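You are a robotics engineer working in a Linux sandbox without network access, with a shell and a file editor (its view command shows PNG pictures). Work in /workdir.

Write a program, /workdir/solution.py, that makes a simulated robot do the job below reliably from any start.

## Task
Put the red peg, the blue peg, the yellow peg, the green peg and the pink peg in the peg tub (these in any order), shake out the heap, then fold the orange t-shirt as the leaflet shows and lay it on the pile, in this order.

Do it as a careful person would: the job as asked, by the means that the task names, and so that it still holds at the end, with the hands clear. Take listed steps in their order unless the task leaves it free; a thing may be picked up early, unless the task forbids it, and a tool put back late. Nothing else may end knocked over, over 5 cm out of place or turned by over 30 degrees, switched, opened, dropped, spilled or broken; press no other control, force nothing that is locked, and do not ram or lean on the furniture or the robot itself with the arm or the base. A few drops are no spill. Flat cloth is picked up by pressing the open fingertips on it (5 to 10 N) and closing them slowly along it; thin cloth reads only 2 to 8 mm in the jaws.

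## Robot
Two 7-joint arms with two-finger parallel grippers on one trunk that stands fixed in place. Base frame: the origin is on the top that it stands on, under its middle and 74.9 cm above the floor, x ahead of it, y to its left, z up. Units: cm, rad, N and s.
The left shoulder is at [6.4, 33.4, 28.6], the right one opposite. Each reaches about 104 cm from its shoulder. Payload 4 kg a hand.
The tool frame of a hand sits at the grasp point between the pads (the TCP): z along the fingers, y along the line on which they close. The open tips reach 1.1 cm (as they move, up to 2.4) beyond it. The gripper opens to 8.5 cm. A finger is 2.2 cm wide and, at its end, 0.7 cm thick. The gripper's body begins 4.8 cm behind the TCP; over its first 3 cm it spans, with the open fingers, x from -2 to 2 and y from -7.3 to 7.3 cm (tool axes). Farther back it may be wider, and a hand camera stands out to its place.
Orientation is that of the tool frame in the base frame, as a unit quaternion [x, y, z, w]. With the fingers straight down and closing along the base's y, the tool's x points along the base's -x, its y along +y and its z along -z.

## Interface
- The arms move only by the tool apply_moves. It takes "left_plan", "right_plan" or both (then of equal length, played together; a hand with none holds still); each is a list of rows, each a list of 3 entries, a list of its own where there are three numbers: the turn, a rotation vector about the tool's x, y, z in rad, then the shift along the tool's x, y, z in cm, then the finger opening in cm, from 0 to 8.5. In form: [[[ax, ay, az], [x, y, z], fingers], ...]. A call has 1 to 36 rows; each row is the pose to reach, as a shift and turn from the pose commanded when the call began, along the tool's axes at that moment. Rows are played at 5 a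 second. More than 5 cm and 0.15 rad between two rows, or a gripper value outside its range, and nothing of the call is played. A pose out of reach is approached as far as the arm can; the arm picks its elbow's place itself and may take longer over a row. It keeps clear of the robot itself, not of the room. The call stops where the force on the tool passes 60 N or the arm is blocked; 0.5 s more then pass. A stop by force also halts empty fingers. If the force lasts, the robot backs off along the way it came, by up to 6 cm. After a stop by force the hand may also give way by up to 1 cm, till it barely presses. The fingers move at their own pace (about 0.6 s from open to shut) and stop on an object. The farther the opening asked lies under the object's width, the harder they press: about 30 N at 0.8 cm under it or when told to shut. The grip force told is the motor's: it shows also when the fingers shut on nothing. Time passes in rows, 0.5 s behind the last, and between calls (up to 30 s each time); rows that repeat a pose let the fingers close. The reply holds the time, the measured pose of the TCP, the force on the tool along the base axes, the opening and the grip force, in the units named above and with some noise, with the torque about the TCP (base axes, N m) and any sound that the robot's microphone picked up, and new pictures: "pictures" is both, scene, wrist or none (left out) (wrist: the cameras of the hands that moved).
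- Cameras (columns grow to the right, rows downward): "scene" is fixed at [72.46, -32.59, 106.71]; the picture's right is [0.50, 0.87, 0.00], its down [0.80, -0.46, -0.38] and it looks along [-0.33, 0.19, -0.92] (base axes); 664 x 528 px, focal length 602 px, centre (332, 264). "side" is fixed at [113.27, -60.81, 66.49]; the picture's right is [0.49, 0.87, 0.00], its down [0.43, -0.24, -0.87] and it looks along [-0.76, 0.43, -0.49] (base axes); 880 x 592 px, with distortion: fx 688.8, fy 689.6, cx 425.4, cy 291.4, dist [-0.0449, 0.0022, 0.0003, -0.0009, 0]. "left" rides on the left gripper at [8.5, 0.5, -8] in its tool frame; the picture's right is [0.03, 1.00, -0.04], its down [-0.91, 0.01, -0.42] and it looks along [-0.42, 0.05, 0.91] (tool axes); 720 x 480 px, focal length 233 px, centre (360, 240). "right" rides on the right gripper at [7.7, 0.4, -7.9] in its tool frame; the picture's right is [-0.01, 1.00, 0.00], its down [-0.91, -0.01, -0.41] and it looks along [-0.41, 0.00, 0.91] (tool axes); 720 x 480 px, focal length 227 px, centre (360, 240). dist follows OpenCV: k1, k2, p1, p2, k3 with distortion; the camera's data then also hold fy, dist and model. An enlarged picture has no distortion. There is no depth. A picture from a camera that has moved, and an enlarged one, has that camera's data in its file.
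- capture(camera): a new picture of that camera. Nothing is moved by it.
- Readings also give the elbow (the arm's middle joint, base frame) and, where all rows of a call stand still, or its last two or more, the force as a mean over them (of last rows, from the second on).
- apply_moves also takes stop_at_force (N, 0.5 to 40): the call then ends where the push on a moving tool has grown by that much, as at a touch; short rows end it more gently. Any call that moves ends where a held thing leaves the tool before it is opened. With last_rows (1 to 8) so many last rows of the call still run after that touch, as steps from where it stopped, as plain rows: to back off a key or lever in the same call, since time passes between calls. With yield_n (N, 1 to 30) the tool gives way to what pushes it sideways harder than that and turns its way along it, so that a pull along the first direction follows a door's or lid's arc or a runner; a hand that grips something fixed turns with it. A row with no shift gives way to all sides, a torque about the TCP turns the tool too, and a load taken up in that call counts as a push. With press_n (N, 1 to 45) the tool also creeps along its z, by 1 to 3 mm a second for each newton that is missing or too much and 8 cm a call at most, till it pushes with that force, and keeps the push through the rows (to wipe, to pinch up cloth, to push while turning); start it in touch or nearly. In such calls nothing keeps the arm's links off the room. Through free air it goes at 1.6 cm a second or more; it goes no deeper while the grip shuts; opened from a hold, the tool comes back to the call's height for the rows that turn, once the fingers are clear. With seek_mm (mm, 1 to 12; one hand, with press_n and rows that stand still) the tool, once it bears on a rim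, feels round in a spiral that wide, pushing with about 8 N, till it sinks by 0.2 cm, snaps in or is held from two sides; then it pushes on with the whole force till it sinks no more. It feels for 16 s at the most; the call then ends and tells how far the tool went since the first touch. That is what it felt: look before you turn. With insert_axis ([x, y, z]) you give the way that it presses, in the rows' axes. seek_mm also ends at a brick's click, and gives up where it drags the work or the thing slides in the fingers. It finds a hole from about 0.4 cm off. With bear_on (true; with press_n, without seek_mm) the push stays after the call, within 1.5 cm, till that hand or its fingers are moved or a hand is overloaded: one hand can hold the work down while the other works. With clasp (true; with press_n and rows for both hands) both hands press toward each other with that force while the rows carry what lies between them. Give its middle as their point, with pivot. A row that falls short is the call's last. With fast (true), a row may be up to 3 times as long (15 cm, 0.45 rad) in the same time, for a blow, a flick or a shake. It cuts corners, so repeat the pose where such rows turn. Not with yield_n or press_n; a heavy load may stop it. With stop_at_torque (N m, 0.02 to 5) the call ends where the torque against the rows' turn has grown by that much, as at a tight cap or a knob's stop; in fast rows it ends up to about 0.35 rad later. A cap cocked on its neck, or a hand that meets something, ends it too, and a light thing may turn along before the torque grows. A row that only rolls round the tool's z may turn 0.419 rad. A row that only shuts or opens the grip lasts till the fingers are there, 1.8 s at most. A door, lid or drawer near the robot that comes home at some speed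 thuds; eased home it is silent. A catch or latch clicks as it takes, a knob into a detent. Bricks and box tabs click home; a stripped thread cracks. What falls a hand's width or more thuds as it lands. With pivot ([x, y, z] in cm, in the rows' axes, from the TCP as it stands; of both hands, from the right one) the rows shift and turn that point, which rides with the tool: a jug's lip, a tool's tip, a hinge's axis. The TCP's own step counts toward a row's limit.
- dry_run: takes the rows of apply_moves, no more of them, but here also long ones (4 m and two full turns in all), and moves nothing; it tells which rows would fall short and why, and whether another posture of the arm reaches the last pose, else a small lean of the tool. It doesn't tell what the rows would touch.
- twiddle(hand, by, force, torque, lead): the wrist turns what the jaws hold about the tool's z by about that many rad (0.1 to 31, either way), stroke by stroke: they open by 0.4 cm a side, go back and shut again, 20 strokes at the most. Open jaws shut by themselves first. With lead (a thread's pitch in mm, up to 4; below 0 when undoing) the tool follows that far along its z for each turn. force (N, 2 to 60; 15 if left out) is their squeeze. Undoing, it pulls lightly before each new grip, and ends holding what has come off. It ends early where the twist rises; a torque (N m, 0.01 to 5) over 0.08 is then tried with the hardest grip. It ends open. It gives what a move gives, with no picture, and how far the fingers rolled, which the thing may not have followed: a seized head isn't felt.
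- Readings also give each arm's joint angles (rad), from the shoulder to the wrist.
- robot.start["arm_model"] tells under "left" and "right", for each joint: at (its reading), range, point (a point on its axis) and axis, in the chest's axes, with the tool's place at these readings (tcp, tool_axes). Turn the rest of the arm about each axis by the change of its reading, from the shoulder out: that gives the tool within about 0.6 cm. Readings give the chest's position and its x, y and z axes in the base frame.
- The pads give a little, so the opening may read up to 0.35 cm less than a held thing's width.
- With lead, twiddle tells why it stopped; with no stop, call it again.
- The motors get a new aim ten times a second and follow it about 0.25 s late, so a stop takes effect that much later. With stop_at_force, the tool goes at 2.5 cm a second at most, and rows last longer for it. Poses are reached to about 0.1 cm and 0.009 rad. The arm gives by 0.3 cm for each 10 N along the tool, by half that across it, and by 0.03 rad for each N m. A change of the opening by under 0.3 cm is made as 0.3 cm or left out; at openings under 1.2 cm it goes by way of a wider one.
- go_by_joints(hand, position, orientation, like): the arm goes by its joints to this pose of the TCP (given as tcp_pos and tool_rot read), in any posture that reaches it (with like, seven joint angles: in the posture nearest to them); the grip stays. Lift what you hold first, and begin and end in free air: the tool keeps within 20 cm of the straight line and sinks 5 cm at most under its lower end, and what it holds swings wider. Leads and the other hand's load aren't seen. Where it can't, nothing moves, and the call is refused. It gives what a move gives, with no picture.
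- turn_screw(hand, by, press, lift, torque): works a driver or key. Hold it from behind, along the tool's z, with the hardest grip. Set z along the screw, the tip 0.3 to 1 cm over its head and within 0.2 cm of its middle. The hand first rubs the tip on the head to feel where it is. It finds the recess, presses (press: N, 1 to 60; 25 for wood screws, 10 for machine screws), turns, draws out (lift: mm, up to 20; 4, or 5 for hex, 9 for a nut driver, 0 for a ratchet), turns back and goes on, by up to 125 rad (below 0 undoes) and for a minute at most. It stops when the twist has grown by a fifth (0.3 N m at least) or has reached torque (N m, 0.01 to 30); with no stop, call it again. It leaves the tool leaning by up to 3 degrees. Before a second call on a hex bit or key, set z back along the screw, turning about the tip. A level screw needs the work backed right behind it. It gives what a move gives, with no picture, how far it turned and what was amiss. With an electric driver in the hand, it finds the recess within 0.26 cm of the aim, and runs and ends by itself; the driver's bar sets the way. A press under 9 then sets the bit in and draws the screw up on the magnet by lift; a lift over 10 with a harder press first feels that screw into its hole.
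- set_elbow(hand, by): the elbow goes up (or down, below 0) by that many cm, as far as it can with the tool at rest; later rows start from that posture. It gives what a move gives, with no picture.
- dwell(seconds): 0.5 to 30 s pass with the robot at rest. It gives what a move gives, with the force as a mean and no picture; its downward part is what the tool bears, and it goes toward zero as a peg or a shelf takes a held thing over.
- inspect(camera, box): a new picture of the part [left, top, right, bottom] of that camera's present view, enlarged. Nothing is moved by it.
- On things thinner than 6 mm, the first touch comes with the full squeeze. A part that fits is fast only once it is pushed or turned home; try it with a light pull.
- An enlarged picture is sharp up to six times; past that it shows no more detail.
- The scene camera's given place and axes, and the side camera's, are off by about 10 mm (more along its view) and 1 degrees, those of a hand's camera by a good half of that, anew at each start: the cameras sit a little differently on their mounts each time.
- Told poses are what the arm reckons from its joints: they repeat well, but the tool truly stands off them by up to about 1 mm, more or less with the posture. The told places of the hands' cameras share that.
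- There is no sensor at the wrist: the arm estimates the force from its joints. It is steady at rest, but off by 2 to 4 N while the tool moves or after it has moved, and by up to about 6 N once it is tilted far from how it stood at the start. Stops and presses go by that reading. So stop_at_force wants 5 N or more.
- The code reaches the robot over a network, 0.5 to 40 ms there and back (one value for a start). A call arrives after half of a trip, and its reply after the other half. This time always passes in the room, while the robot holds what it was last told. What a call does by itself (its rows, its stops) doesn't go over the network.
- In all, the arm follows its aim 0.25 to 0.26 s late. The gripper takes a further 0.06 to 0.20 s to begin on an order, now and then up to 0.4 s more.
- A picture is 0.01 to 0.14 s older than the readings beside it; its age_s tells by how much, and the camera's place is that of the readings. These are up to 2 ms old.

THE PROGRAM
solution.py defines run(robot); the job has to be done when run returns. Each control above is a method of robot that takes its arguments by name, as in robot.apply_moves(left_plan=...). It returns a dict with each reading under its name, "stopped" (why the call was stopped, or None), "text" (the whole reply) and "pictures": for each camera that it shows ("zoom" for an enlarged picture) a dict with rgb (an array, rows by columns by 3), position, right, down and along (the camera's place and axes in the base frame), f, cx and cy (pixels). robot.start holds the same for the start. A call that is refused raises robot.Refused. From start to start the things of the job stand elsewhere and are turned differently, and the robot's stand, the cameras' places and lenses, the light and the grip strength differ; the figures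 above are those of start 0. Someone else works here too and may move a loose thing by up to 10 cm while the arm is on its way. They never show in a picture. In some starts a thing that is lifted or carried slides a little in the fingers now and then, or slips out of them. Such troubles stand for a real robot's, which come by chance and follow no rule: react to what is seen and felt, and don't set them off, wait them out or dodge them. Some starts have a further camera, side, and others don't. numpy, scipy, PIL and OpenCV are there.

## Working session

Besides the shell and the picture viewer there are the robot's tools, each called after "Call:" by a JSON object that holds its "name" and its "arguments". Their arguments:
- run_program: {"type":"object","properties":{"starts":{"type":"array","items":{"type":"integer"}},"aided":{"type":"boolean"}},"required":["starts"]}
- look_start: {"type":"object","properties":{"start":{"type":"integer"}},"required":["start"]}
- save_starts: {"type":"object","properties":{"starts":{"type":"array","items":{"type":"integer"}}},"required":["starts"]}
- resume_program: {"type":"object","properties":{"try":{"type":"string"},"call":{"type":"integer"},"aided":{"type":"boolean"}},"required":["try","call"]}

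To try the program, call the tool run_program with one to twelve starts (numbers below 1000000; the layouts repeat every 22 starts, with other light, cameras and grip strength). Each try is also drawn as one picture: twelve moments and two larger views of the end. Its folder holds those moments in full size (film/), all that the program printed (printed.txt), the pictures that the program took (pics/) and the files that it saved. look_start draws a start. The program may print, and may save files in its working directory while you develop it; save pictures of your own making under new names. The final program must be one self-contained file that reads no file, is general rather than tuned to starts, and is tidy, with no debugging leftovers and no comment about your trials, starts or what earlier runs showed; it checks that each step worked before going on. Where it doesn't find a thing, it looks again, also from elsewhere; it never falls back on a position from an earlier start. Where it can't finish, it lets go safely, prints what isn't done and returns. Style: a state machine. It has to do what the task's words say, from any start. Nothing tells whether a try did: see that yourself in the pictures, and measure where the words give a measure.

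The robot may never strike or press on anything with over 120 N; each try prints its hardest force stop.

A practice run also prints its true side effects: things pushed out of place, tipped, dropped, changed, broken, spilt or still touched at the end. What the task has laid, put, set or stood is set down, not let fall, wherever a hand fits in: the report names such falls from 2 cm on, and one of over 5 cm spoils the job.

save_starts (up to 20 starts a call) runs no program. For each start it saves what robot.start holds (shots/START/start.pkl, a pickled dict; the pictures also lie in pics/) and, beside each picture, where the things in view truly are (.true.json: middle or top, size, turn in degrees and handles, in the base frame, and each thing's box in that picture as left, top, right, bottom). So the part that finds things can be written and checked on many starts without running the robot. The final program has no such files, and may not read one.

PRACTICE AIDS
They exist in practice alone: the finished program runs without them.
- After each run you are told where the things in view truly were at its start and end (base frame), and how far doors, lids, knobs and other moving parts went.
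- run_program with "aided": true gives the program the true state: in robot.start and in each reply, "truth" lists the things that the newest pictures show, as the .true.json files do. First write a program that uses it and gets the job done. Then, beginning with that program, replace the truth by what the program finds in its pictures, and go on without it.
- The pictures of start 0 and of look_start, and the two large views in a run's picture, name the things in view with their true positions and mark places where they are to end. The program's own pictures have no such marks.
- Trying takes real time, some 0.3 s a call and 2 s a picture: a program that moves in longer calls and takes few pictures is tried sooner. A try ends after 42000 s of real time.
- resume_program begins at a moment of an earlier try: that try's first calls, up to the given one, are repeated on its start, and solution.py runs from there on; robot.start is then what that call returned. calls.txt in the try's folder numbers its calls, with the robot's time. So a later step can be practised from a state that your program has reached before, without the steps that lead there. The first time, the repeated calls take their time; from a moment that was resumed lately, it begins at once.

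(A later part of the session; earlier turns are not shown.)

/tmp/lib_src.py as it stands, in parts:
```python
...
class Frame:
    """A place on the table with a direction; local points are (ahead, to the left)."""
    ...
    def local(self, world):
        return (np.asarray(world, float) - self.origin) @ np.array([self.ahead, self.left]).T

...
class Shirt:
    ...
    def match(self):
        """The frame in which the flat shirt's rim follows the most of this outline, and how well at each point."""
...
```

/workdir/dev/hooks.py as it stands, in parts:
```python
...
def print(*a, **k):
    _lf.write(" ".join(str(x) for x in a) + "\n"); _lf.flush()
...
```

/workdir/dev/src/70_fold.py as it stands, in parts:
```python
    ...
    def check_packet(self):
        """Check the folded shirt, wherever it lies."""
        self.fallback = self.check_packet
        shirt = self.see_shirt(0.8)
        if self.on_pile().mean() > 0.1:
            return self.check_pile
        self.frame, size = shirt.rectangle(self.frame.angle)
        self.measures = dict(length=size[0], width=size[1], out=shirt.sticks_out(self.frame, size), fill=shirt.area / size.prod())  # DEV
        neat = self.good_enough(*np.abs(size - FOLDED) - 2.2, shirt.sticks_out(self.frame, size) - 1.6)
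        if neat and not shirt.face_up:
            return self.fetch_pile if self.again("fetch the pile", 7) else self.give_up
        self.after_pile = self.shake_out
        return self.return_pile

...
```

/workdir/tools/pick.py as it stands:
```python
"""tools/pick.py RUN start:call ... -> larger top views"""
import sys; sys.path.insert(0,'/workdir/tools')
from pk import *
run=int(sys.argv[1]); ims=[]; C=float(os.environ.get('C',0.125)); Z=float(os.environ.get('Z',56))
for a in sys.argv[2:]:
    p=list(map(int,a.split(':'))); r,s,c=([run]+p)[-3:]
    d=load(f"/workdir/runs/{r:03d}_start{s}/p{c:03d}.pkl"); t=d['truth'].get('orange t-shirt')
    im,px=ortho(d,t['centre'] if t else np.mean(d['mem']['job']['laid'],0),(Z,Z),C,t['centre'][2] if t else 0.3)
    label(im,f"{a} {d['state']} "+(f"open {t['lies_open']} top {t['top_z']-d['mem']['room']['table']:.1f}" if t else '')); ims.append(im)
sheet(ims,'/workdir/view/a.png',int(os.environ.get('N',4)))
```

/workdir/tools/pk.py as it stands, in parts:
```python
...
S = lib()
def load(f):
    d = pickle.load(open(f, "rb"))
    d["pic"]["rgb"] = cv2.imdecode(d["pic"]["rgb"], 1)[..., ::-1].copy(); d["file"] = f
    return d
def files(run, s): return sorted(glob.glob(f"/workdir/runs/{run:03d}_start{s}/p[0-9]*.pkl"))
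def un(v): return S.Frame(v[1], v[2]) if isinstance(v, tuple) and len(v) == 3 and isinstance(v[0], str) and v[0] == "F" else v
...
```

View /workdir/view/a.png

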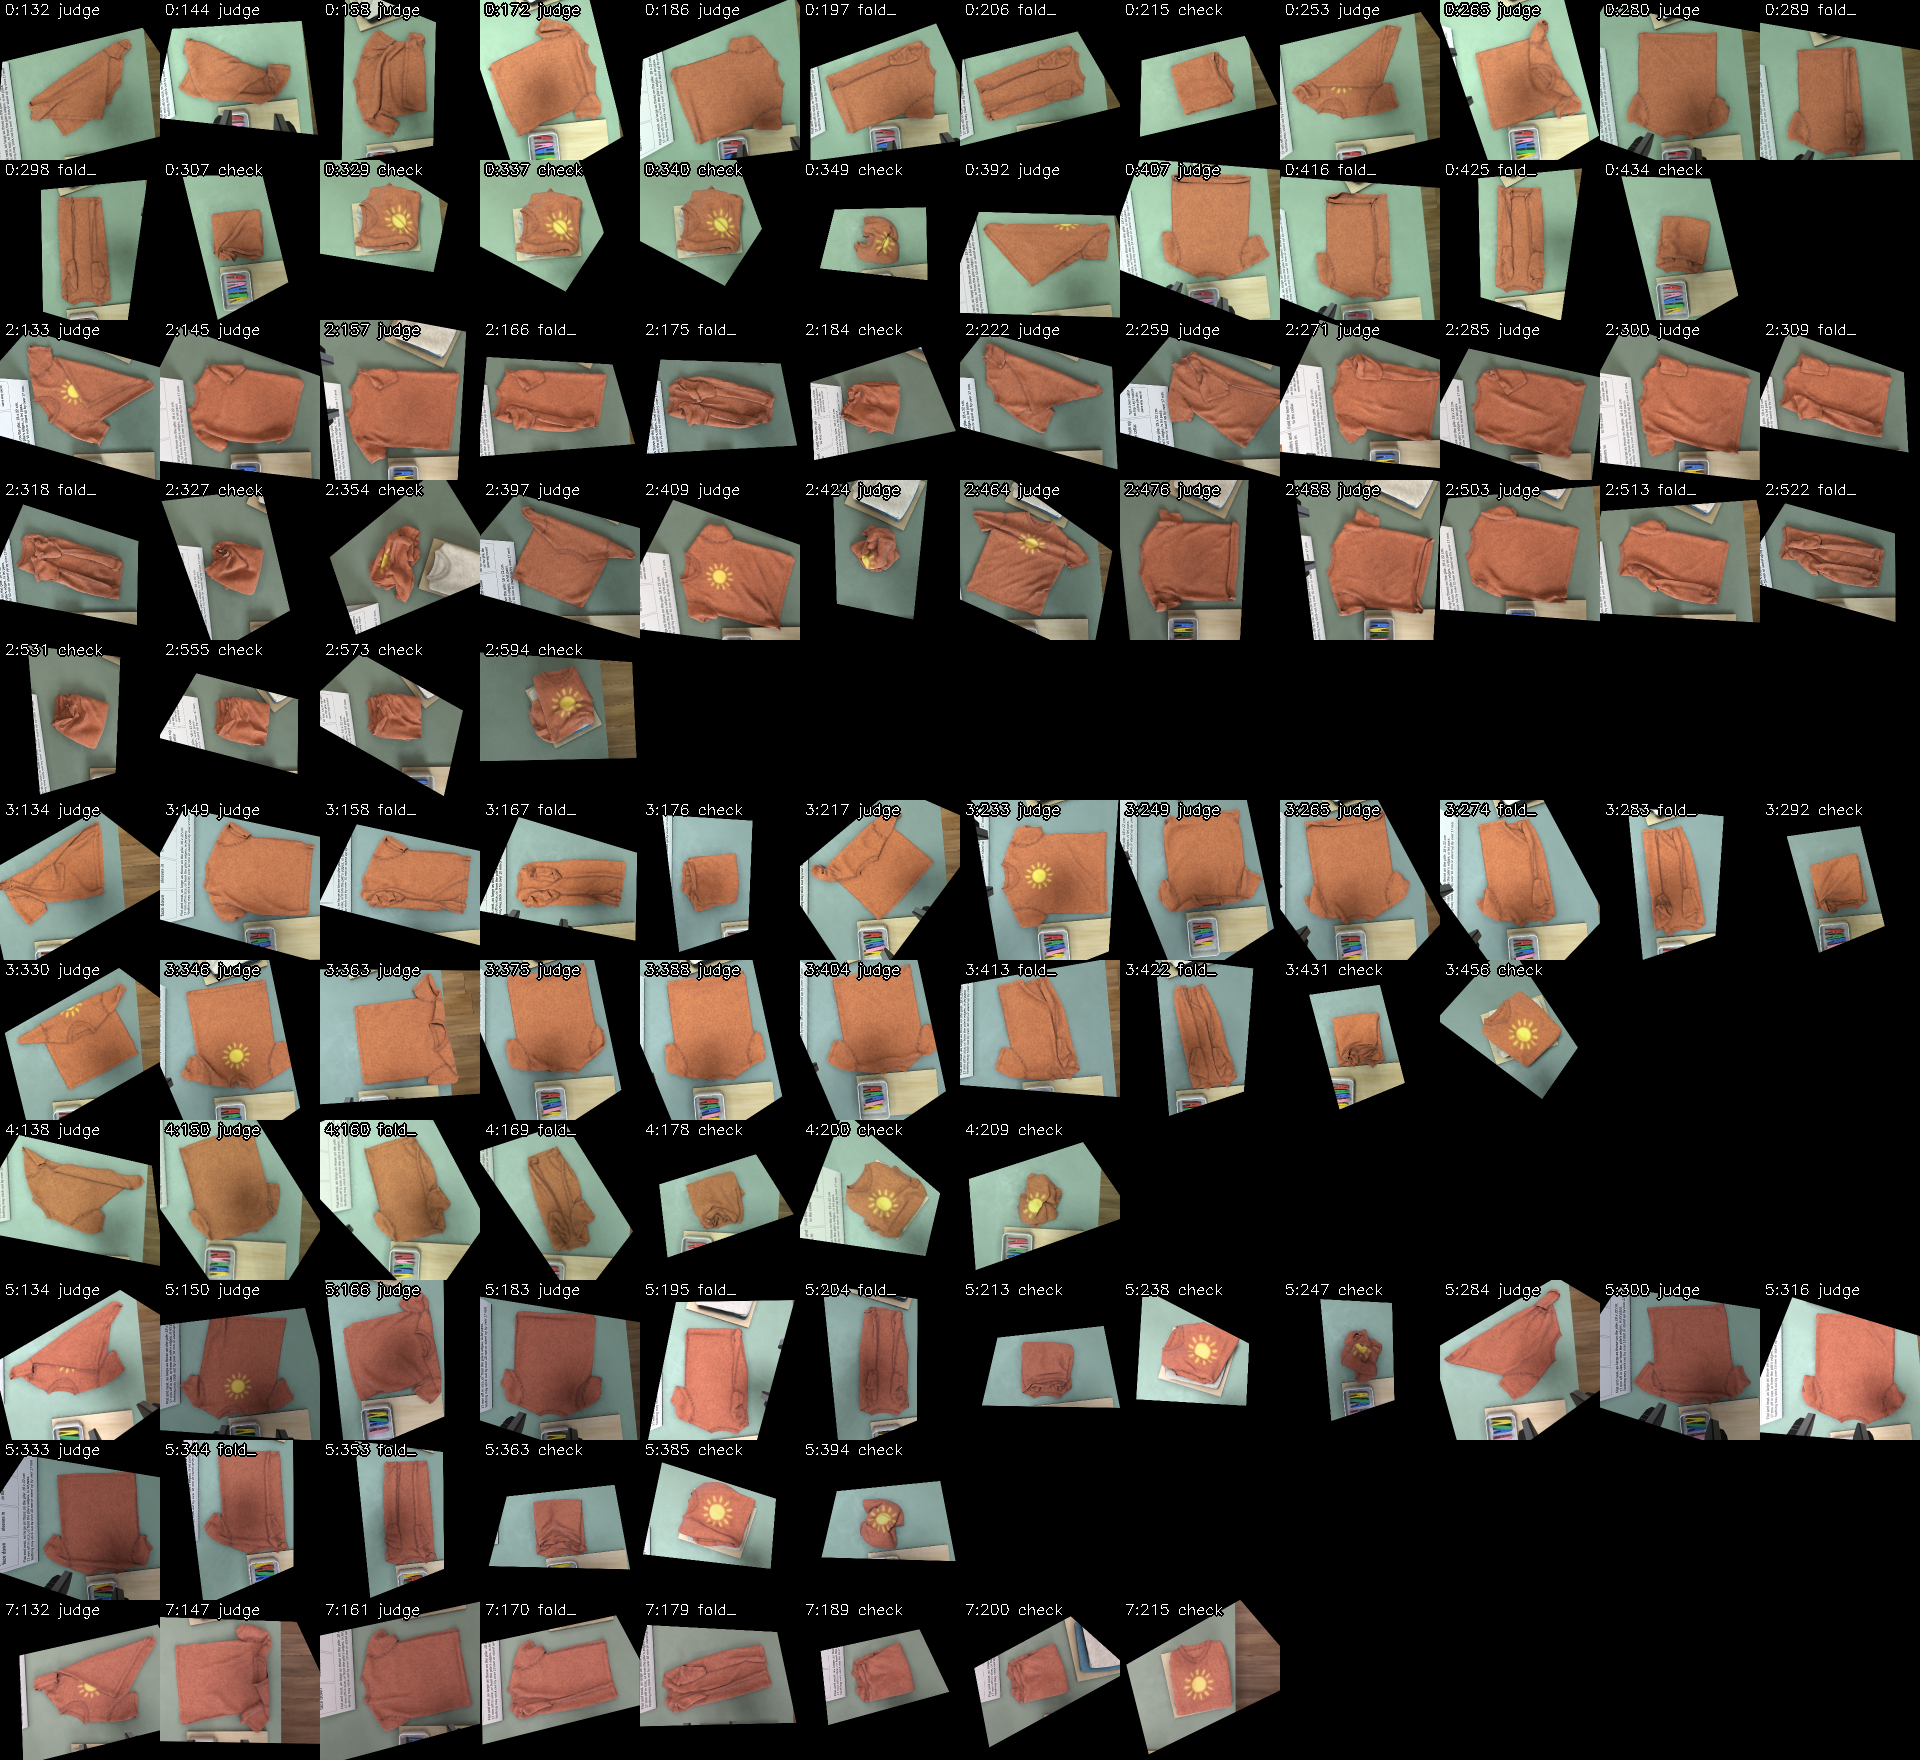

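```bash
cd /workdir && Z=50 C=0.16 N=6 python3 tools/pick.py 28 0:206 0:298 5:204 5:353 11:174 15:185 0:215 0:307 5:213 5:363 11:183 15:194 3:167 3:283 3:422 7:179 12:180 18:177 3:176 3:292 3:431 7:189 12:189 13:194
```

```text
/workdir/view/a.png (1248, 1872, 3)
```

View /workdir/view/a.png

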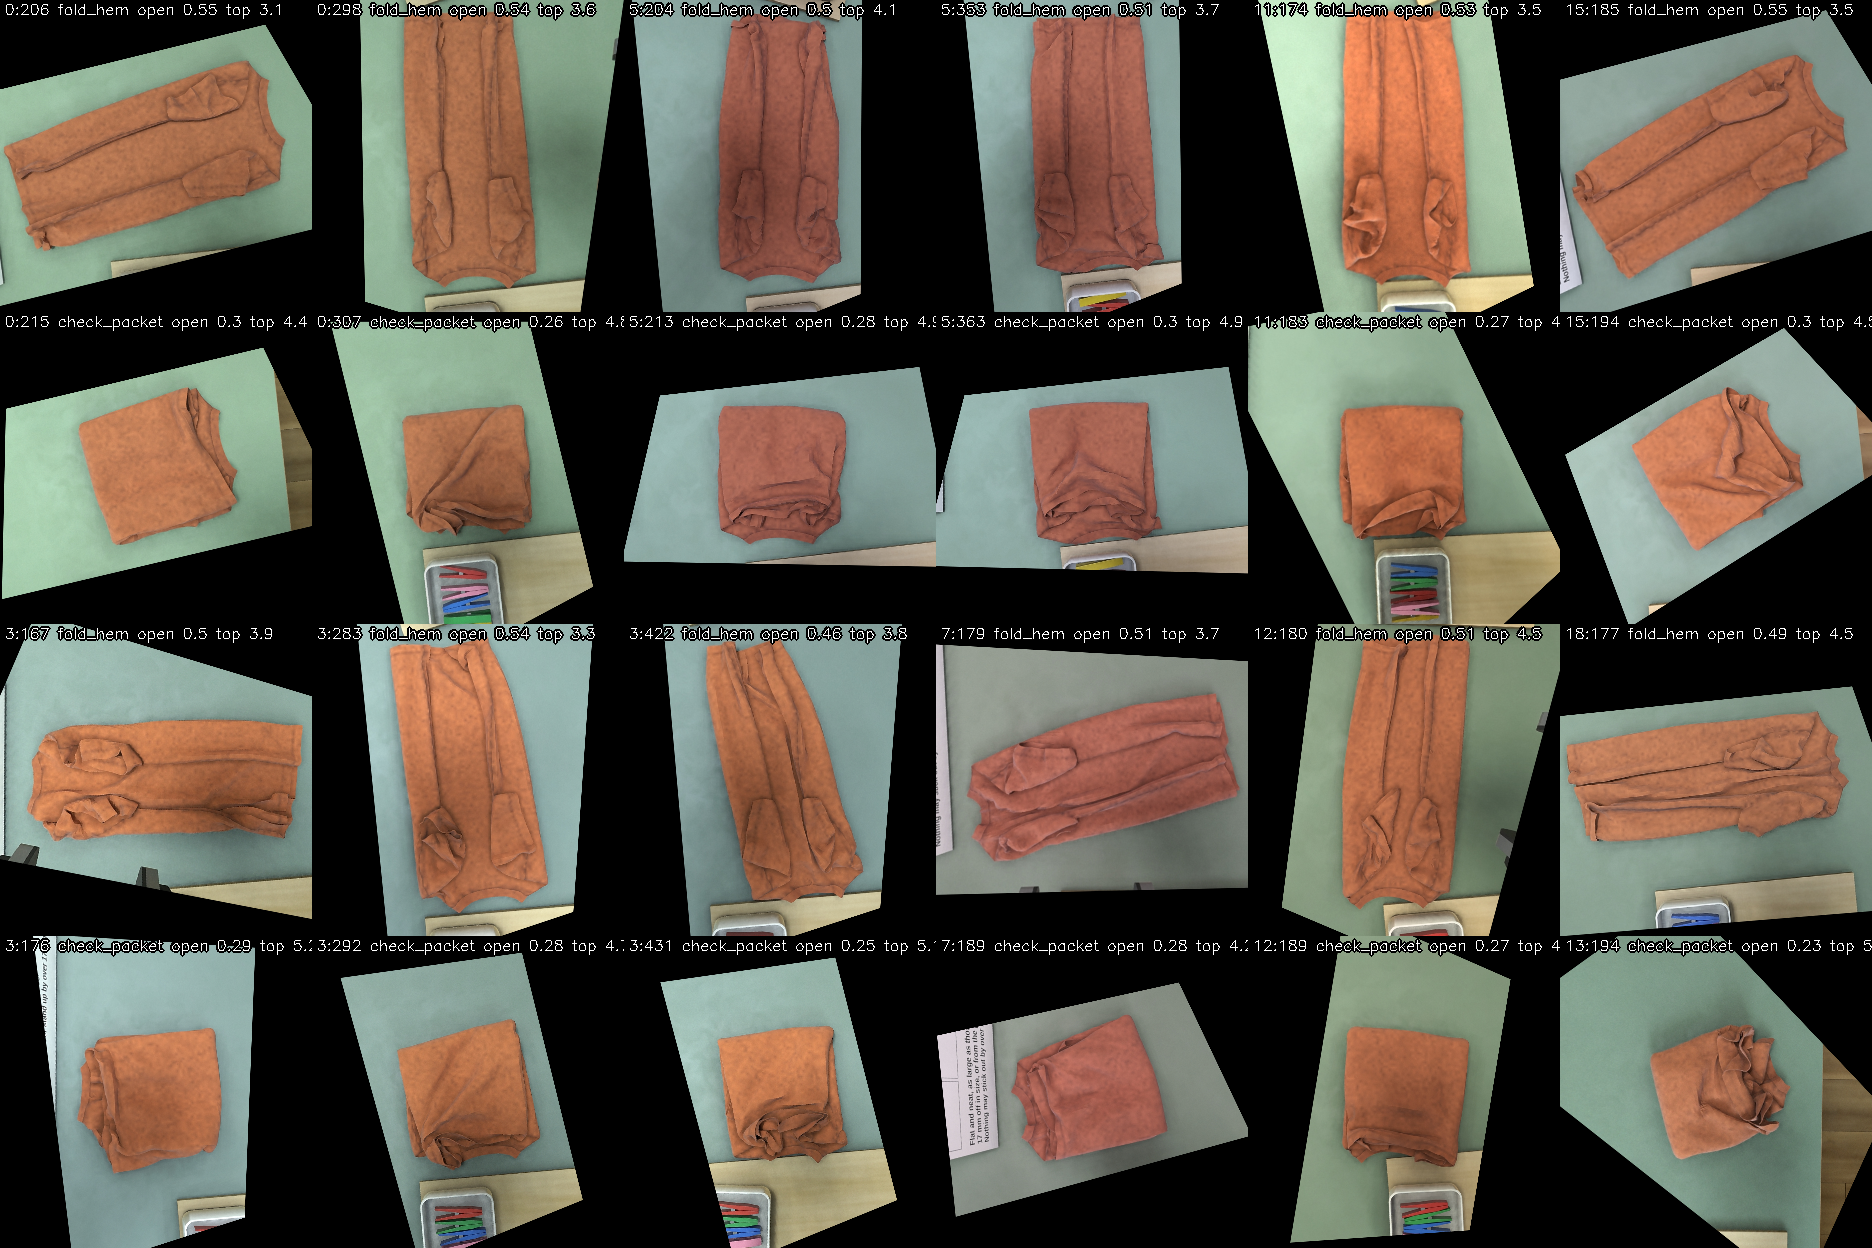

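```bash
cd /workdir && for s in 0 2 3 4 5 7 9 12 15 18; do grep "M c.* check_pile" runs/028_start$s/log.txt | sed "s/^ *M c/$s:/; s/check_pile//; s/ at .*//"; done | tee /tmp/cp.txt; Z=40 C=0.13 N=6 python3 tools/pick.py 28 $(cut -d' ' -f1 /tmp/cp.txt | grep -v -E '^0:(337|340)|^15:3[6-9]')
```

```text
0:329  length=21.9 width=21.9 dv=-0.853 du=-1.57 turn=-2.62 edges=3.56 out=1.76 fill=0.908
0:340  length=21.9 width=21.9 dv=-0.973 du=-1.52 turn=-4.22 edges=3.8 out=1.89 fill=0.907
2:594  length=23.1 width=19.7 dv=0.157 du=-0.305 turn=-13.6 edges=3.15 out=1.98 fill=0.958
3:456  length=23.3 width=20 dv=-0.232 du=-1.45 turn=0.369 edges=2.1 out=0.45 fill=0.935
4:200  length=24.6 width=21.4 dv=1.38 du=0.217 turn=-0.536 edges=2.35 out=1.22 fill=0.913
5:238  length=22.7 width=19 dv=0.394 du=-2.05 turn=0.847 edges=2.29 out=1.98 fill=0.936
5:385  length=22.4 width=20.7 dv=0.946 du=-1.65 turn=-3.35 edges=3.19 out=1.16 fill=0.929
7:215  length=24.3 width=20.3 dv=-0.421 du=-0.188 turn=-2.44 edges=1.54 out=0.447 fill=0.949
9:240  length=23.8 width=19.8 dv=1.03 du=0.862 turn=15 edges=4.06 out=1.46 fill=0.918
12:212  length=21.9 width=19 dv=-2.07 du=0.0181 turn=-0.31 edges=2.61 out=0.688 fill=0.948
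12:367  length=23.4 width=20.3 dv=-0.983 du=-1.11 turn=-2.69 edges=2.33 out=0.346 fill=0.933
15:338  length=15 width=17.9 dv=1.68 du=4.6 turn=-11.9 edges=7.63 out=16 fill=1.51
15:355  length=14.9 width=17.3 dv=1.27 du=2.29 turn=-11.4 edges=7.13 out=20.6 fill=1.53
15:371  length=14.8 width=17.2 dv=1.26 du=2.32 turn=-11.5 edges=7.17 out=20.9 fill=1.54
15:387  length=14.9 width=17.3 dv=1.27 du=2.3 turn=-11 edges=7.07 out=20.7 fill=1.52
15:403  length=14.8 width=17.1 dv=1.29 du=2.31 turn=-11.6 edges=7.19 out=20.7 fill=1.56
18:400  length=23.7 width=21 dv=-0.0684 du=-0.293 turn=-2.18 edges=1.77 out=1.64 fill=0.936
18:519  length=22.6 width=20 dv=-1.21 du=-1.02 turn=-3.86 edges=2.3 out=1.93 fill=0.941
/workdir/view/a.png (924, 1848, 3)
```

View /workdir/view/a.png

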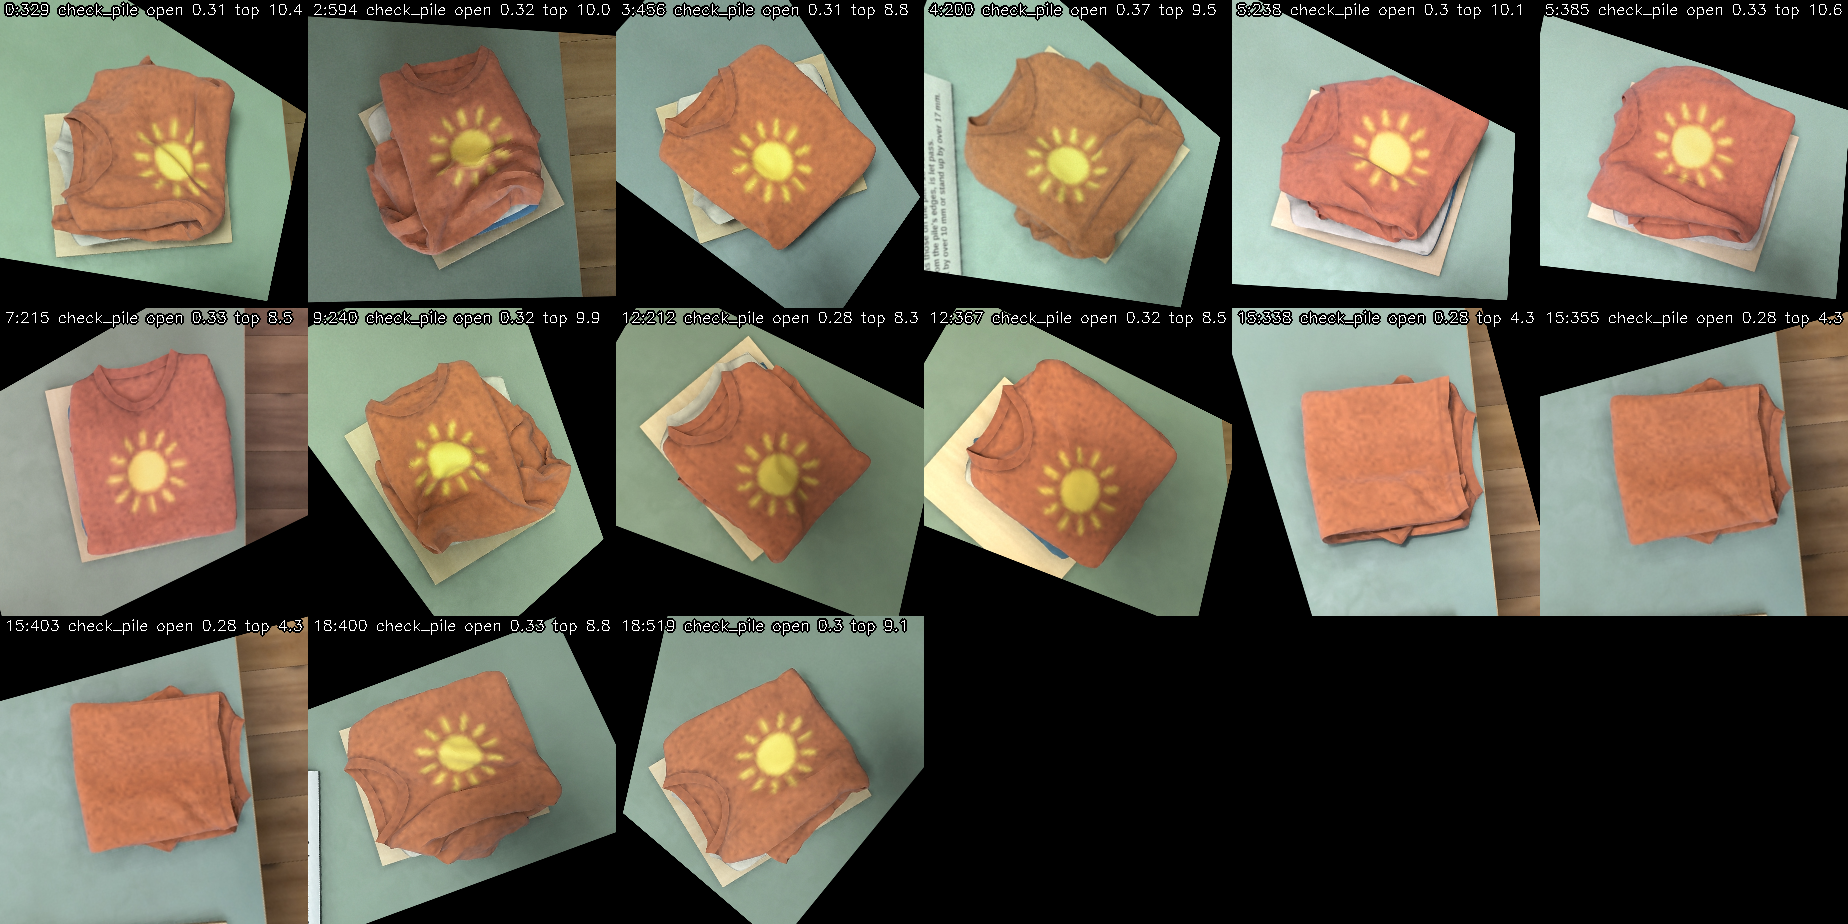

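```bash
cd /workdir && cat > tools/piles.py <<'E'
"""piles.py RUN starts: true board / shirts places whenever they change, and the program's belief"""
import sys,math; sys.path.insert(0,'/workdir/tools')
from pk import *
run=int(sys.argv[1])
for s in map(int,sys.argv[2:]):
    last=None; print('##',s)
    for f in files(run,s):
        d=pickle.load(open(f,'rb')); T=d['truth']
        if 'pile board' not in T or 'folded cream t-shirt' not in T or not d['mem']['room']['pile']: continue
        b,c=T['pile board'],T['folded cream t-shirt']; B=S.Frame(np.array(b['centre'][:2]),math.radians(b['yaw']+90))
        p=un(d['mem']['room']['pile'])
        cur=f"board {B.origin.round(1)} {b['yaw']+90:.0f} cream rel {B.local(c['centre'][:2]).round(1)} {c['yaw']-b['yaw']:.0f}"
        if cur!=last: print(f" c{f[-7:-4]} {d['state'][:12]}",cur,'belief',p.origin.round(1),round(math.degrees(p.angle)),'' if b['call']==c['call'] else '(stale)')
        last=cur
E
python3 tools/piles.py 28 0 3 4 5 7 9 11 12 13 15 18
```

```text
## 0
 c018 study_pile board [ 95.4 -11.2] 109 cream rel [0.2 0.5] 2 belief [ 96.4 -11.1] 112 
 c315 see_pile board [ 90.3 -14. ] 95 cream rel [0.1 0.5] 1 belief [ 76.2 -15.9] 52 
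 c355 see_pile board [ 95.6 -15.5] 119 cream rel [ 1.4 -0.7] 3 belief [ 94.9 -10.8] 117 
## 3
 c018 study_pile board [ 94.4 -11.9] 108 cream rel [0.2 0.5] 1 belief [ 94.6 -11.8] 108 
 c440 see_pile board [ 94.1 -13.8] 108 cream rel [0.4 0.5] -1 belief [ 75.1 -19.9] 49 
## 4
 c018 study_pile board [ 92.2 -24.3] 61 cream rel [0.1 0.5] 1 belief [ 92.6 -24.6] 60 
 c187 see_pile board [76.7 -4. ] 53 cream rel [-0.   0.4] 3 belief [73.8 -6.3] 63 
## 5
 c019 study_pile board [92.9 -9.1] 73 cream rel [0.1 0.4] 1 belief [94.1 -9.1] 72 
 c221 see_pile board [92.9 -9.1] 73 cream rel [0.  0.5] 2 belief [ 74.5 -12.3] 75 
 c372 see_pile board [ 83.5 -10.8] 72 cream rel [-0.3  0.3] 4 belief [ 73.8 -15.7] 54 
 c400 see_pile board [93.3 -5.3] 68 cream rel [-0.3  0.3] 5 belief [92.6 -9.2] 75 
## 7
 c019 study_pile board [ 90.2 -19.6] 101 cream rel [0.1 0.6] 1 belief [ 90.6 -19.9] 100 
 c199 check_packet board [ 63.2 -28.4] 12 cream rel [ 1.7 -2.8] -2 belief [ 63.5 -26.6] 10 (stale)
## 9
 c018 study_pile board [89.  -8.1] 124 cream rel [0.1 0.5] 1 belief [89.6 -7.9] 124 
 c217 check_packet board [78.8 -9.1] 56 cream rel [ 0.6 -1.1] -20 belief [70.6 -3.6] 11 
 c226 see_pile board [77.8  1.7] 31 cream rel [ 0.8 -2.2] -12 belief [70.9  2.9] 38 
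## 11
 c018 study_pile board [ 91.5 -17.7] 112 cream rel [0.1 0.5] 1 belief [ 92.7 -17.9] 112 
 c191 see_pile board [ 90.  -18.5] 106 cream rel [0.3 0.5] -1 belief [ 67.6 -20.1] 28 
 c285 see_pile board [ 99.3 -17.2] 133 cream rel [0.4 0.2] 1 belief [ 88.6 -15.1] 146 
## 12
 c018 study_pile board [ 90.5 -17.1] 88 cream rel [0.1 0.5] 1 belief [ 90.9 -17.1] 88 
 c141 judge board [ 90.5 -17.1] 88 cream rel [ 0.6 -0.3] 6 belief [ 90.1 -17. ] 91 
 c199 see_pile board [ 72.5 -13.6] 40 cream rel [ 0.5 -0.5] 7 belief [ 69.5 -15. ] 54 
 c228 see_pile board [ 90.9 -16.3] 105 cream rel [ 2.6 -2.8] 8 belief [ 90.6 -14.8] 113 
 c234 see_pile board [ 90.  -12.3] 99 cream rel [-1.1 -5. ] 6 belief [ 91.3 -17.3] 91 
 c240 see_pile board [ 88.4 -21. ] 101 cream rel [ 0.1 -5.3] 1 belief [ 91.3 -16.6] 95 
 c246 see_pile board [ 86.4 -22.6] 96 cream rel [ 0.6 -5.5] 0 belief [ 91.2 -16.7] 97 
 c311 judge board [ 83.1 -22.8] 96 cream rel [ 0.6 -5.6] -1 belief [ 92.1 -21.5] 99 
 c324 fold_sides board [ 83.1 -22.7] 96 cream rel [ 0.5 -5.6] -1 belief [ 92.1 -21.5] 99 
 c333 fold_hem board [ 83.3 -23.5] 97 cream rel [ 0.5 -5.6] -1 belief [ 92.1 -21.5] 99 
 c353 see_pile board [ 66.4 -10.5] 48 cream rel [-0.8 -6. ] 7 belief [ 67.8 -17.5] 58 
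 c373 see_pile board [ 85.1 -13.1] 99 cream rel [ 1.2 -7. ] 3 belief [ 90.8 -15.4] 108 
 c379 see_pile board [ 83.6 -13.7] 96 cream rel [-0.9 -7.5] 11 belief [ 91.2 -16.8] 96 
 c385 see_pile board [ 84.  -12.1] 94 cream rel [-0.8 -7.5] 11 belief [ 91.2 -16.9] 95 
 c391 see_pile board [ 83.6 -19.4] 95 cream rel [ 0.2 -7.6] 3 belief [ 91.2 -16.6] 97 
## 13
 c018 study_pile board [ 99.  -13.4] 95 cream rel [0.1 0.5] 2 belief [100.7 -15.7] 4 
 c203 see_pile board [ 99.  -14.5] 100 cream rel [0.2 0.5] 1 belief [74.3 -2. ] 166 
 c297 see_pile board [101.6 -13. ] 87 cream rel [0.2 0.6] 2 belief [ 98.5 -13.6] 169 
## 15
 c018 study_pile board [ 98.8 -12. ] 95 cream rel [0.1 0.5] 2 belief [100.7 -14.7] 4 
 c317 see_pile board [ 99.1 -12.9] 98 cream rel [0.1 0.5] 1 belief [65.7 -3.5] 130 
 c410 see_pile board [101.7 -12.7] 102 cream rel [0.2 0.5] 1 belief [97.1 -7.3] 201 
 c416 see_pile board [104.7 -12.3] 100 cream rel [0.1 0.6] 1 belief [ 99.6 -13.6] 178 
 c422 see_pile board [105.8 -13.8] 102 cream rel [0.1 0.5] 2 belief [ 97.2 -14.8] 153 
## 18
 c018 study_pile board [ 83.2 -10.7] 114 cream rel [0.1 0.5] 1 belief [ 84.  -10.4] 116 
 c386 see_pile board [70.3 -2.3] 108 cream rel [-0.3  0.3] 2 belief [70.9 -4.9] 116 
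 c415 see_pile board [81.2 -7.7] 112 cream rel [-0.8  0.1] 4 belief [ 82.8 -10.7] 117 
 c501 see_pile board [75.4 -9.4] 122 cream rel [ 0.2 -0.2] 0 belief [72.8 -5.6] 117 
 c525 see_pile board [79.9 -8.9] 112 cream rel [-1.9 -1.4] -1 belief [ 82.9 -10.9] 114 
```

```bash
cd /workdir && sh() { echo "## $1"; awk -v a=$2 -v b=$3 '{ if (match($0,/^   c[0-9]+/)) n=substr($1,2)+0; if (n>=a && n<=b && $0 !~ /^==/) print }' runs/028_start$1/log.txt | sed -E 's/\[[0-9]+s\] t=[0-9.]+ //; s/^ +//; s/ qL.*//; s/apply_m/m/; s/# open.*//' | cut -c1-210; }; sh 11 186 190; sh 5 216 220; sh 0 310 314; sh 7 192 197; sh 12 194 198; sh 12 223 227; sh 9 209 214;  sh 18 381 385
```

```text
## 11
c186 m12 L[77.5,-5.3,10] h60 l[25,-29] o0.0 F[-1,0,-3] sw4 R[91.8,-36.4,9.9] h-15 l[37,30] o0.0 F[-1,-0,2] sw4
c187 m6 L[78.5,-7.7,0.3] h60 l[6,-40] o0.0 F[-3,-0,-1] sw1 R[90.8,-34,0.3] h-15 l[36,31] o0.0 F[-2,1,2] sw5
c188 m26 L[72.7,-9.4,0.4] h0 l[6,-40] o0.0 F[-2,2,-1] sw0 R[55.8,-18.4,0.5] h-75 l[7,34] o0.0 F[-1,-0,-0] sw5
plan worst 5.6 0.02s 
c189 m7 L[79.3,-6,11.9] h30 l[6,-40] o0.0 F[-1,1,-2] sw0 R[49.3,-22,11.9] h-75 l[15,37] o0.0 F[-1,1,-1] sw10
c190 m14 L[41.8,43.9,36] h30 l[0,0] o3.0 F[-2,-2,-1] sw2 R[64.9,-12.7,25.6] h-60 l[12,2] o4.0 F[-2,0,-1] sw1
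## 5
c216 m12 L[89.7,9.2,9.4] h30 l[31,-23] o0.0 F[1,-1,-1] sw2 R[81.5,-24,10.3] h-15 l[34,18] o0.0 F[-1,-0,2] sw4
plan worst 5.4 0.05s 
c217 m6 L[89.3,6.7,0.8] h15 l[30,-24] o0.0 F[-0,-1,-0] sw3 R[82.3,-21.7,0.3] h-15 l[19,35] o0.0 F[-1,-0,0] sw5
c218 m16 L[69.9,-2.6,0.3] h30 l[16,-22] o0.0 F[-0,-1,-1] sw2 R[65.6,-18.3,0.5] h-15 l[8,33] o0.0 F[1,-2,-0] sw8
c219 m5 L[72.2,6,11.9] h30 l[17,-23] o0.0 F[1,-2,-1] sw2 R[63.3,-26.8,11.9] h-15 l[8,33] o0.0 F[-1,-2,0] sw7
c220 m7 L[58.2,-1.5,23] h-15 l[28,-1] o4.0 F[1,-0,-1] sw2 R[41.9,-43.9,36] h-15 l[0,0] o3.01 F[-1,-1,-2] sw1
## 0
c310 m14 L[82.2,1.9,9.3] h75 l[28,-27] o0.0 F[0,1,1] sw3 R[94.9,-29.7,8.7] h-30 l[47,34] o0.0 F[1,-2,1] sw6
c311 m6 L[83.2,-0.3,-0.5] h75 l[17,-22] o0.0 F[-1,1,-0] sw3 R[94.1,-27.6,-0.4] h-30 l[46,35] o0.0 F[1,1,3] sw8
c312 m23 L[76.5,-4.2,-0.4] h30 l[16,-23] o0.0 F[-0,-1,-1] sw2 R[64.9,-19.1,-0.4] h-75 l[8,34] o0.0 F[0,-1,1] sw3
c313 m6 L[81.2,1.7,11.1] h30 l[21,-43] o0.0 F[-1,1,1] sw2 R[60.3,-24.9,11.2] h-75 l[7,34] o0.0 F[0,1,1] sw2
c314 m8 L[59.1,-5,21.7] h-45 l[12,-25] o3.99 F[-1,2,-0] sw4 R[42,-44,36] h-60 l[0,-0] o3.0 F[0,-1,2] sw0
## 7
c192 m13 L[78.6,-4.8,10.4] h-60 l[32,-17] o0.0 F[-0,2,-1] sw0 R[86.8,-38.1,10.4] h15 l[26,30] o0.0 F[1,-2,-0] sw5
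c193 m6 L[79.3,-7.3,0.4] h-60 l[14,-24] o0.0 F[-1,0,-2] sw2 R[86.3,-35.5,0.4] h15 l[25,32] o0.0 F[-2,-1,-0] sw6
c194 m29 L[73,-17.8,0.7] h-135 l[3,-40] o0.0 F[1,3,2] sw5 R[51.6,-21.5,0.7] h-45 l[7,33] o0.0 F[2,-3,5] sw10
plan worst 85.9 0.02s {'left': [[78.0, -17.0, 0.0], [79.0, -17.0, 12.0]], 'right': [[47.0, -22.0, 0.0], [46.0, -23.0, 12.0]]}
fetch_pile: the arms can't get there
c195 m1 L[72.9,-17.8,1.4] h-135 l[2,-40] o2.81 F[1,2,1] sw5 R[51.6,-21.5,1.4] h-45 l[7,33] o2.81 F[-2,-2,0] sw10
c196 m2 L[72.8,-17.8,3.6] h-135 l[2,-40] o2.81 F[-0,0,-2] sw5 R[53,-27.2,3.7] h-45 l[7,33] o2.81 F[0,-3,0] sw8
c197 m16 L[42.2,44.2,35.8] h-45 l[0,-0] o3.07 F[-1,0,-0] sw1 R[42,-44.1,36] h-30 l[0,0] o3.07 F[0,1,2] sw0
## 12
c194 set_elb R[86.2,-34.3,10.8] h-0 l[36,31] o0.0 F[3,2,-2] sw3
c195 m6 L[82.3,-3,0.3] h60 l[26,-28] o0.0 F[-3,-3,0] sw5 R[86,-32,0.2] h0 l[24,32] o0.0 F[2,2,-1] sw1
c196 m22 L[69.1,-3.7,0.4] h30 l[16,-23] o0.0 F[-1,-1,4] sw5 R[58.6,-18,0.6] h-30 l[7,34] o0.0 F[6,0,5] sw3
c197 m6 L[73.8,2.8,11.5] h30 l[8,-39] o0.0 F[-1,-2,-1] sw1 R[53.7,-24.7,11.6] h-30 l[6,34] o0.0 F[3,0,-0] sw1
c198 m12 L[42,44.1,35.9] h30 l[0,-0] o3.0 F[1,0,-2] sw2 R[65.6,-8,24.9] h-45 l[12,3] o4.02 F[2,-0,0] sw4
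## 12
c223 set_elb L[79.4,3.6,10.8] h15 l[22,-43] o0.0 F[-1,-4,1] sw5
plan worst 7.0 0.07s 
c224 m6 L[77.7,1.8,0.3] h15 l[16,-23] o0.0 F[-2,-2,1] sw0 R[58.1,-20,0.3] h-15 l[4,34] o0.0 F[3,-0,-2] sw3
c225 m23 L[80.5,-8.8,0.6] h75 l[16,-23] o0.0 F[-3,1,4] sw2 R[87.9,-26.3,0.7] h45 l[24,32] o0.0 F[-2,-1,5] sw3
c226 m11 L[77.5,-1.8,11.2] h75 l[26,-28] o0.0 F[-2,-1,-2] sw1 R[90.7,-33,11.3] h-15 l[36,32] o0.0 F[2,1,-1] sw3
c227 m11 L[41.9,44,35.8] h60 l[0,-0] o3.0 F[-0,0,-0] sw2 R[70.9,-19.3,22.9] h15 l[24,5] o4.02 F[0,-1,-0] sw2
## 9
c209 m18 L[72.5,0.8,10.5] h105 l[16,-23] o0.0 F[-1,1,-0] sw9 R[93.4,-26.1,9.1] h-30 l[33,35] o0.0 F[-1,-1,-0] sw3
c210 set_elb L[72.6,0.7,10.7] h105 l[16,-23] o0.0 F[-2,0,-1] sw5
plan worst 9.5 0.10s 
c211 m6 L[74,-1,-0.1] h120 l[15,-23] o0.0 F[-1,2,-0] sw5 R[92,-24.1,0] h-15 l[33,36] o0.0 F[-2,-1,-1] sw3
plan worst 7.8 0.08s 
c212 m33 L[80.4,5.5,0.2] h30 l[8,-17] o0.0 F[-3,1,5] sw1 R[58,0.9,-0.1] h-105 l[6,40] o0.0 F[-2,-0,-0] sw6
plan worst 100.3 0.02s {'left': [[85.0, 6.0, -0.0], [86.0, 7.0, 12.0]], 'right': [[54.0, 0.0, -0.0], [53.0, -0.0, 12.0]]}
fetch_pile: the arms can't get there
c213 m1 L[80.4,5.6,0.6] h30 l[8,-17] o2.81 F[-1,0,1] sw1 R[58,0.9,0.2] h-105 l[6,40] o2.81 F[-1,-0,-1] sw6
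c214 m1 L[80.5,5.6,3.1] h30 l[8,-17] o2.81 F[-0,1,-1] sw1 R[58,0.9,3.1] h-105 l[6,40] o2.81 F[-1,-1,0] sw6
## 18
c381 m13 L[68.9,1.6,10.3] h-45 l[21,-11] o0.0 F[1,-0,-3] sw4 R[83.8,-29.1,9.4] h0 l[22,33] o0.0 F[0,1,1] sw4
c382 m6 L[70.1,-0.7,-0.1] h-45 l[21,-11] o0.0 F[1,-0,-1] sw4 R[83,-27.1,-0.1] h-0 l[22,34] o0.0 F[0,2,-0] sw5
c383 m13 L[59.4,2.7,0.1] h-45 l[4,-18] o0.0 F[1,1,2] sw9 R[69.9,-18.6,0.1] h-0 l[18,36] o0.0 F[4,-2,2] sw10
c384 m4 L[57.2,7.2,11.3] h-45 l[4,-18] o0.0 F[0,-2,-1] sw9 R[72,-23,11.3] h0 l[18,36] o0.0 F[0,1,2] sw7
c385 m11 L[41.9,44.1,35.9] h-30 l[0,-0] o2.96 F[0,-0,-0] sw2 R[56.1,-8.9,23.5] h30 l[6,17] o4.0 F[0,0,1] sw4
```

```bash
cd /workdir && cat > tools/cl.sh <<'E'
#!/bin/bash
# cl.sh RUN start:from-to ...
r=$(printf %03d $1); shift
for a in "$@"; do s=${a%%:*}; x=${a#*:}; echo "## $s"; awk -v a=${x%-*} -v b=${x#*-} '{ if (match($0,/^   c[0-9]+/)) n=substr($1,2)+0; if (n>=a && n<=b && $0 !~ /^==/) print }' /workdir/runs/${r}_start$s/log.txt | sed -E 's/\[[0-9]+s\] t=[0-9.]+ //; s/^ +//; s/ qL.*//; s/apply_m/m/; s/# open.*//; s/ sw[0-5]\b//g' | cut -c1-${W:-200}; done
E
chmod +x tools/cl.sh; tools/cl.sh 28 0:208-211 0:300-303 5:206-209 11:176-179 15:187-190 3:169-172 3:285-288 7:182-185 12:182-185 | grep -v '^plan'
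```

```text
## 0
c208 m4 L[52,10.8,-0.5] h3 l[-19,-1] o3.8 F[-1,2,2] R[39.8,7,-0.5] h33 l[11,7] o3.8 F[0,-1,5]
c209 m1 L[52.1,9.5,-0.4] h3 l[-19,-1] o0.23 F[-1,1,9] R[40.4,6.1,-0.4] h33 l[11,7] o0.3 F[2,-1,7]
c210 m22 L[64,-25.1,0.4] h19 l[18,-10] o0.23 F[-1,-1,2] R[51.9,-29.6,0.6] h19 l[-9,47] o0.27 F[-0,2,2] sw14
c211 m6 L[64.8,-27.5,1.8] h19 l[19,-10] o3.53 F[-0,2,0] R[52.6,-32,2.8] h19 l[-9,48] o3.5 F[1,1,0] sw13
## 0
c300 m4 L[77.7,-3.9,-0.4] h109 l[10,-29] o3.88 F[0,-0,3] R[80.3,-16.4,-0.3] h-100 l[4,25] o3.72 F[0,0,5]
c301 m1 L[76.6,-4.2,-0.4] h109 l[11,-30] o0.49 F[0,1,5] R[79.4,-16.2,-0.3] h-100 l[5,25] o0.27 F[0,0,9]
c302 m19 L[41.3,-6.5,0.7] h109 l[4,-13] o0.46 F[1,0,1] R[40.4,-19.4,0.5] h-86 l[-1,7] o0.19 F[3,2,4]
c303 m5 L[38.8,-6.7,1.6] h109 l[4,-13] o3.57 F[0,0,-1] R[37.9,-19.6,1.3] h-86 l[-0,7] o3.53 F[2,-1,2]
## 5
c206 m4 L[78.3,-2.1,0.3] h121 l[13,-22] o3.71 F[1,1,2] R[76.6,-14.9,0.6] h-119 l[18,33] o3.87 F[-1,-0,4]
c207 m1 L[77.5,-2.6,0.3] h121 l[13,-22] o0.38 F[2,-0,4] R[75.7,-14.4,0.6] h-119 l[19,33] o0.51 F[-2,1,12]
c208 m19 L[42.5,-2.5,1.5] h90 l[8,-7] o0.38 F[-0,-2,2] sw6 R[44.6,-15.2,1.4] h-105 l[3,13] o0.45 F[1,-0,5]
c209 m5 L[40,-2.5,2.7] h90 l[8,-7] o3.49 F[-1,-1,0] sw6 R[41.9,-15.3,2.1] h-105 l[3,13] o3.55 F[1,0,-0]
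## 11
c176 m9 L[75.6,-0.1,0.3] h106 l[5,-18] o3.73 F[-2,-1,0] R[73.2,-12.9,0.2] h-118 l[9,17] o3.85 F[-1,0,3] sw8
c177 m1 L[74.6,-0.4,0.4] h106 l[5,-18] o0.4 F[-3,0,3] R[72.4,-12.3,0.3] h-118 l[9,17] o0.45 F[-0,1,4] sw8
c178 m20 L[36.2,-1,1.4] h92 l[1,-14] o0.35 F[-1,-0,1] R[39.2,-13.7,1.5] h-89 l[0,7] o0.35 F[-0,2,3] sw7
c179 m5 L[33.7,-1.1,2.2] h92 l[1,-14] o3.48 F[-1,-1,-2] R[36.7,-13.7,2.3] h-89 l[0,7] o3.48 F[-0,0,-1] sw7
## 15
c187 m4 L[48.9,14.2,-0.1] h-0 l[-25,0] o3.84 F[2,-3,2] R[37.9,7.7,-0.2] h30 l[6,3] o3.79 F[0,1,1]
c188 m1 L[48.9,13.1,-0.1] h-0 l[-25,-0] o0.32 F[1,-3,7] R[38.4,6.7,-0] h30 l[6,3] o0.36 F[-0,0,6]
c189 m20 L[67.7,-18.6,0.7] h30 l[14,-10] o0.32 F[1,-0,2] R[56.4,-25.2,1.1] h30 l[-8,42] o0.32 F[-1,1,1] sw17
c190 m6 L[69,-20.8,1.9] h30 l[14,-10] o3.51 F[1,-1,-0] R[57.6,-27.3,3.1] h30 l[-8,42] o3.51 F[-1,2,0] sw16
## 3
c169 m4 L[48.1,-32,-0.2] h-193 l[18,-4] o3.8 F[-0,0,6] R[61.1,-33.6,-0.2] h3 l[0,-0] o3.8 F[0,-0,3]
c170 m1 L[48.3,-31.1,-0.2] h-193 l[18,-4] o0.23 F[-0,-1,6] R[61,-32.4,-0.1] h3 l[0,-0] o0.31 F[-0,-0,7]
c171 m18 L[46.6,3.6,1.1] h-178 l[14,1] o0.23 F[-1,-0,2] sw7 R[59.3,6,0.9] h2 l[-0,8] o0.31 F[1,0,4]
c172 m6 L[46.5,8.1,1.3] h-178 l[14,1] o3.56 F[-1,-0,2] sw6 R[59.2,10.5,1] h2 l[-1,8] o3.51 F[1,-0,-1]
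## 3
c285 m4 L[76.5,-3.3,-0.1] h99 l[6,-37] o3.69 F[2,0,6] R[79.7,-15.8,-0.1] h-110 l[11,29] o3.8 F[1,1,5]
c286 m1 L[75.4,-3.5,0] h100 l[6,-38] o0.83 F[1,1,10] R[78.9,-15.4,-0.1] h-110 l[12,29] o0.21 F[1,2,7]
c287 m21 L[42.1,-8.9,1] h99 l[3,-13] o0.47 F[3,2,8] sw8 R[42.8,-21.9,1] h-80 l[-2,7] o0.16 F[2,1,3] sw6
c288 m6 L[37.5,-9.7,0.8] h99 l[2,-13] o3.56 F[-0,-1,2] sw8 R[38.4,-22.6,1] h-80 l[-1,7] o3.48 F[1,1,0]
## 7
c182 m4 L[53.2,-34.9,0.3] h-194 l[30,-7] o3.83 F[0,1,-1] R[65.7,-31.9,0.3] h16 l[12,4] o3.89 F[1,-1,3]
c183 m1 L[53.5,-34,0.4] h-194 l[31,-8] o0.23 F[0,1,2] R[65.4,-30.7,0.4] h16 l[12,4] o0.23 F[-2,-2,5]
c184 m18 L[43.1,0.1,1.5] h-179 l[21,0] o0.23 F[1,-0,2] R[55.4,4,1.4] h16 l[0,-0] o0.23 F[-1,-3,2]
c185 m6 L[41.9,4.4,1.4] h-179 l[21,0] o3.57 F[1,2,-1] R[54.1,8.4,1.4] h16 l[0,-0] o3.51 F[2,-2,0]
## 12
c182 m9 L[75.9,-4,0.2] h100 l[7,-37] o3.78 F[-0,-1,3] R[76.2,-16.8,0.2] h-125 l[14,21] o3.71 F[2,2,2] sw6
c183 m1 L[74.8,-4.1,0.3] h100 l[7,-37] o0.47 F[-2,-2,6] R[75.3,-16.3,0.2] h-125 l[14,21] o0.51 F[2,1,5] sw6
c184 m19 L[41.6,-1.1,1.3] h85 l[-2,-21] o0.39 F[-1,-2,1] sw6 R[39.3,-13.7,1.4] h-95 l[0,-0] o0.43 F[1,-0,2] sw8
c185 m6 L[37.1,-0.8,1.3] h86 l[-2,-21] o3.47 F[0,-0,-2] R[34.7,-13.4,1.3] h-95 l[0,0] o3.55 F[2,0,1] sw8
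```

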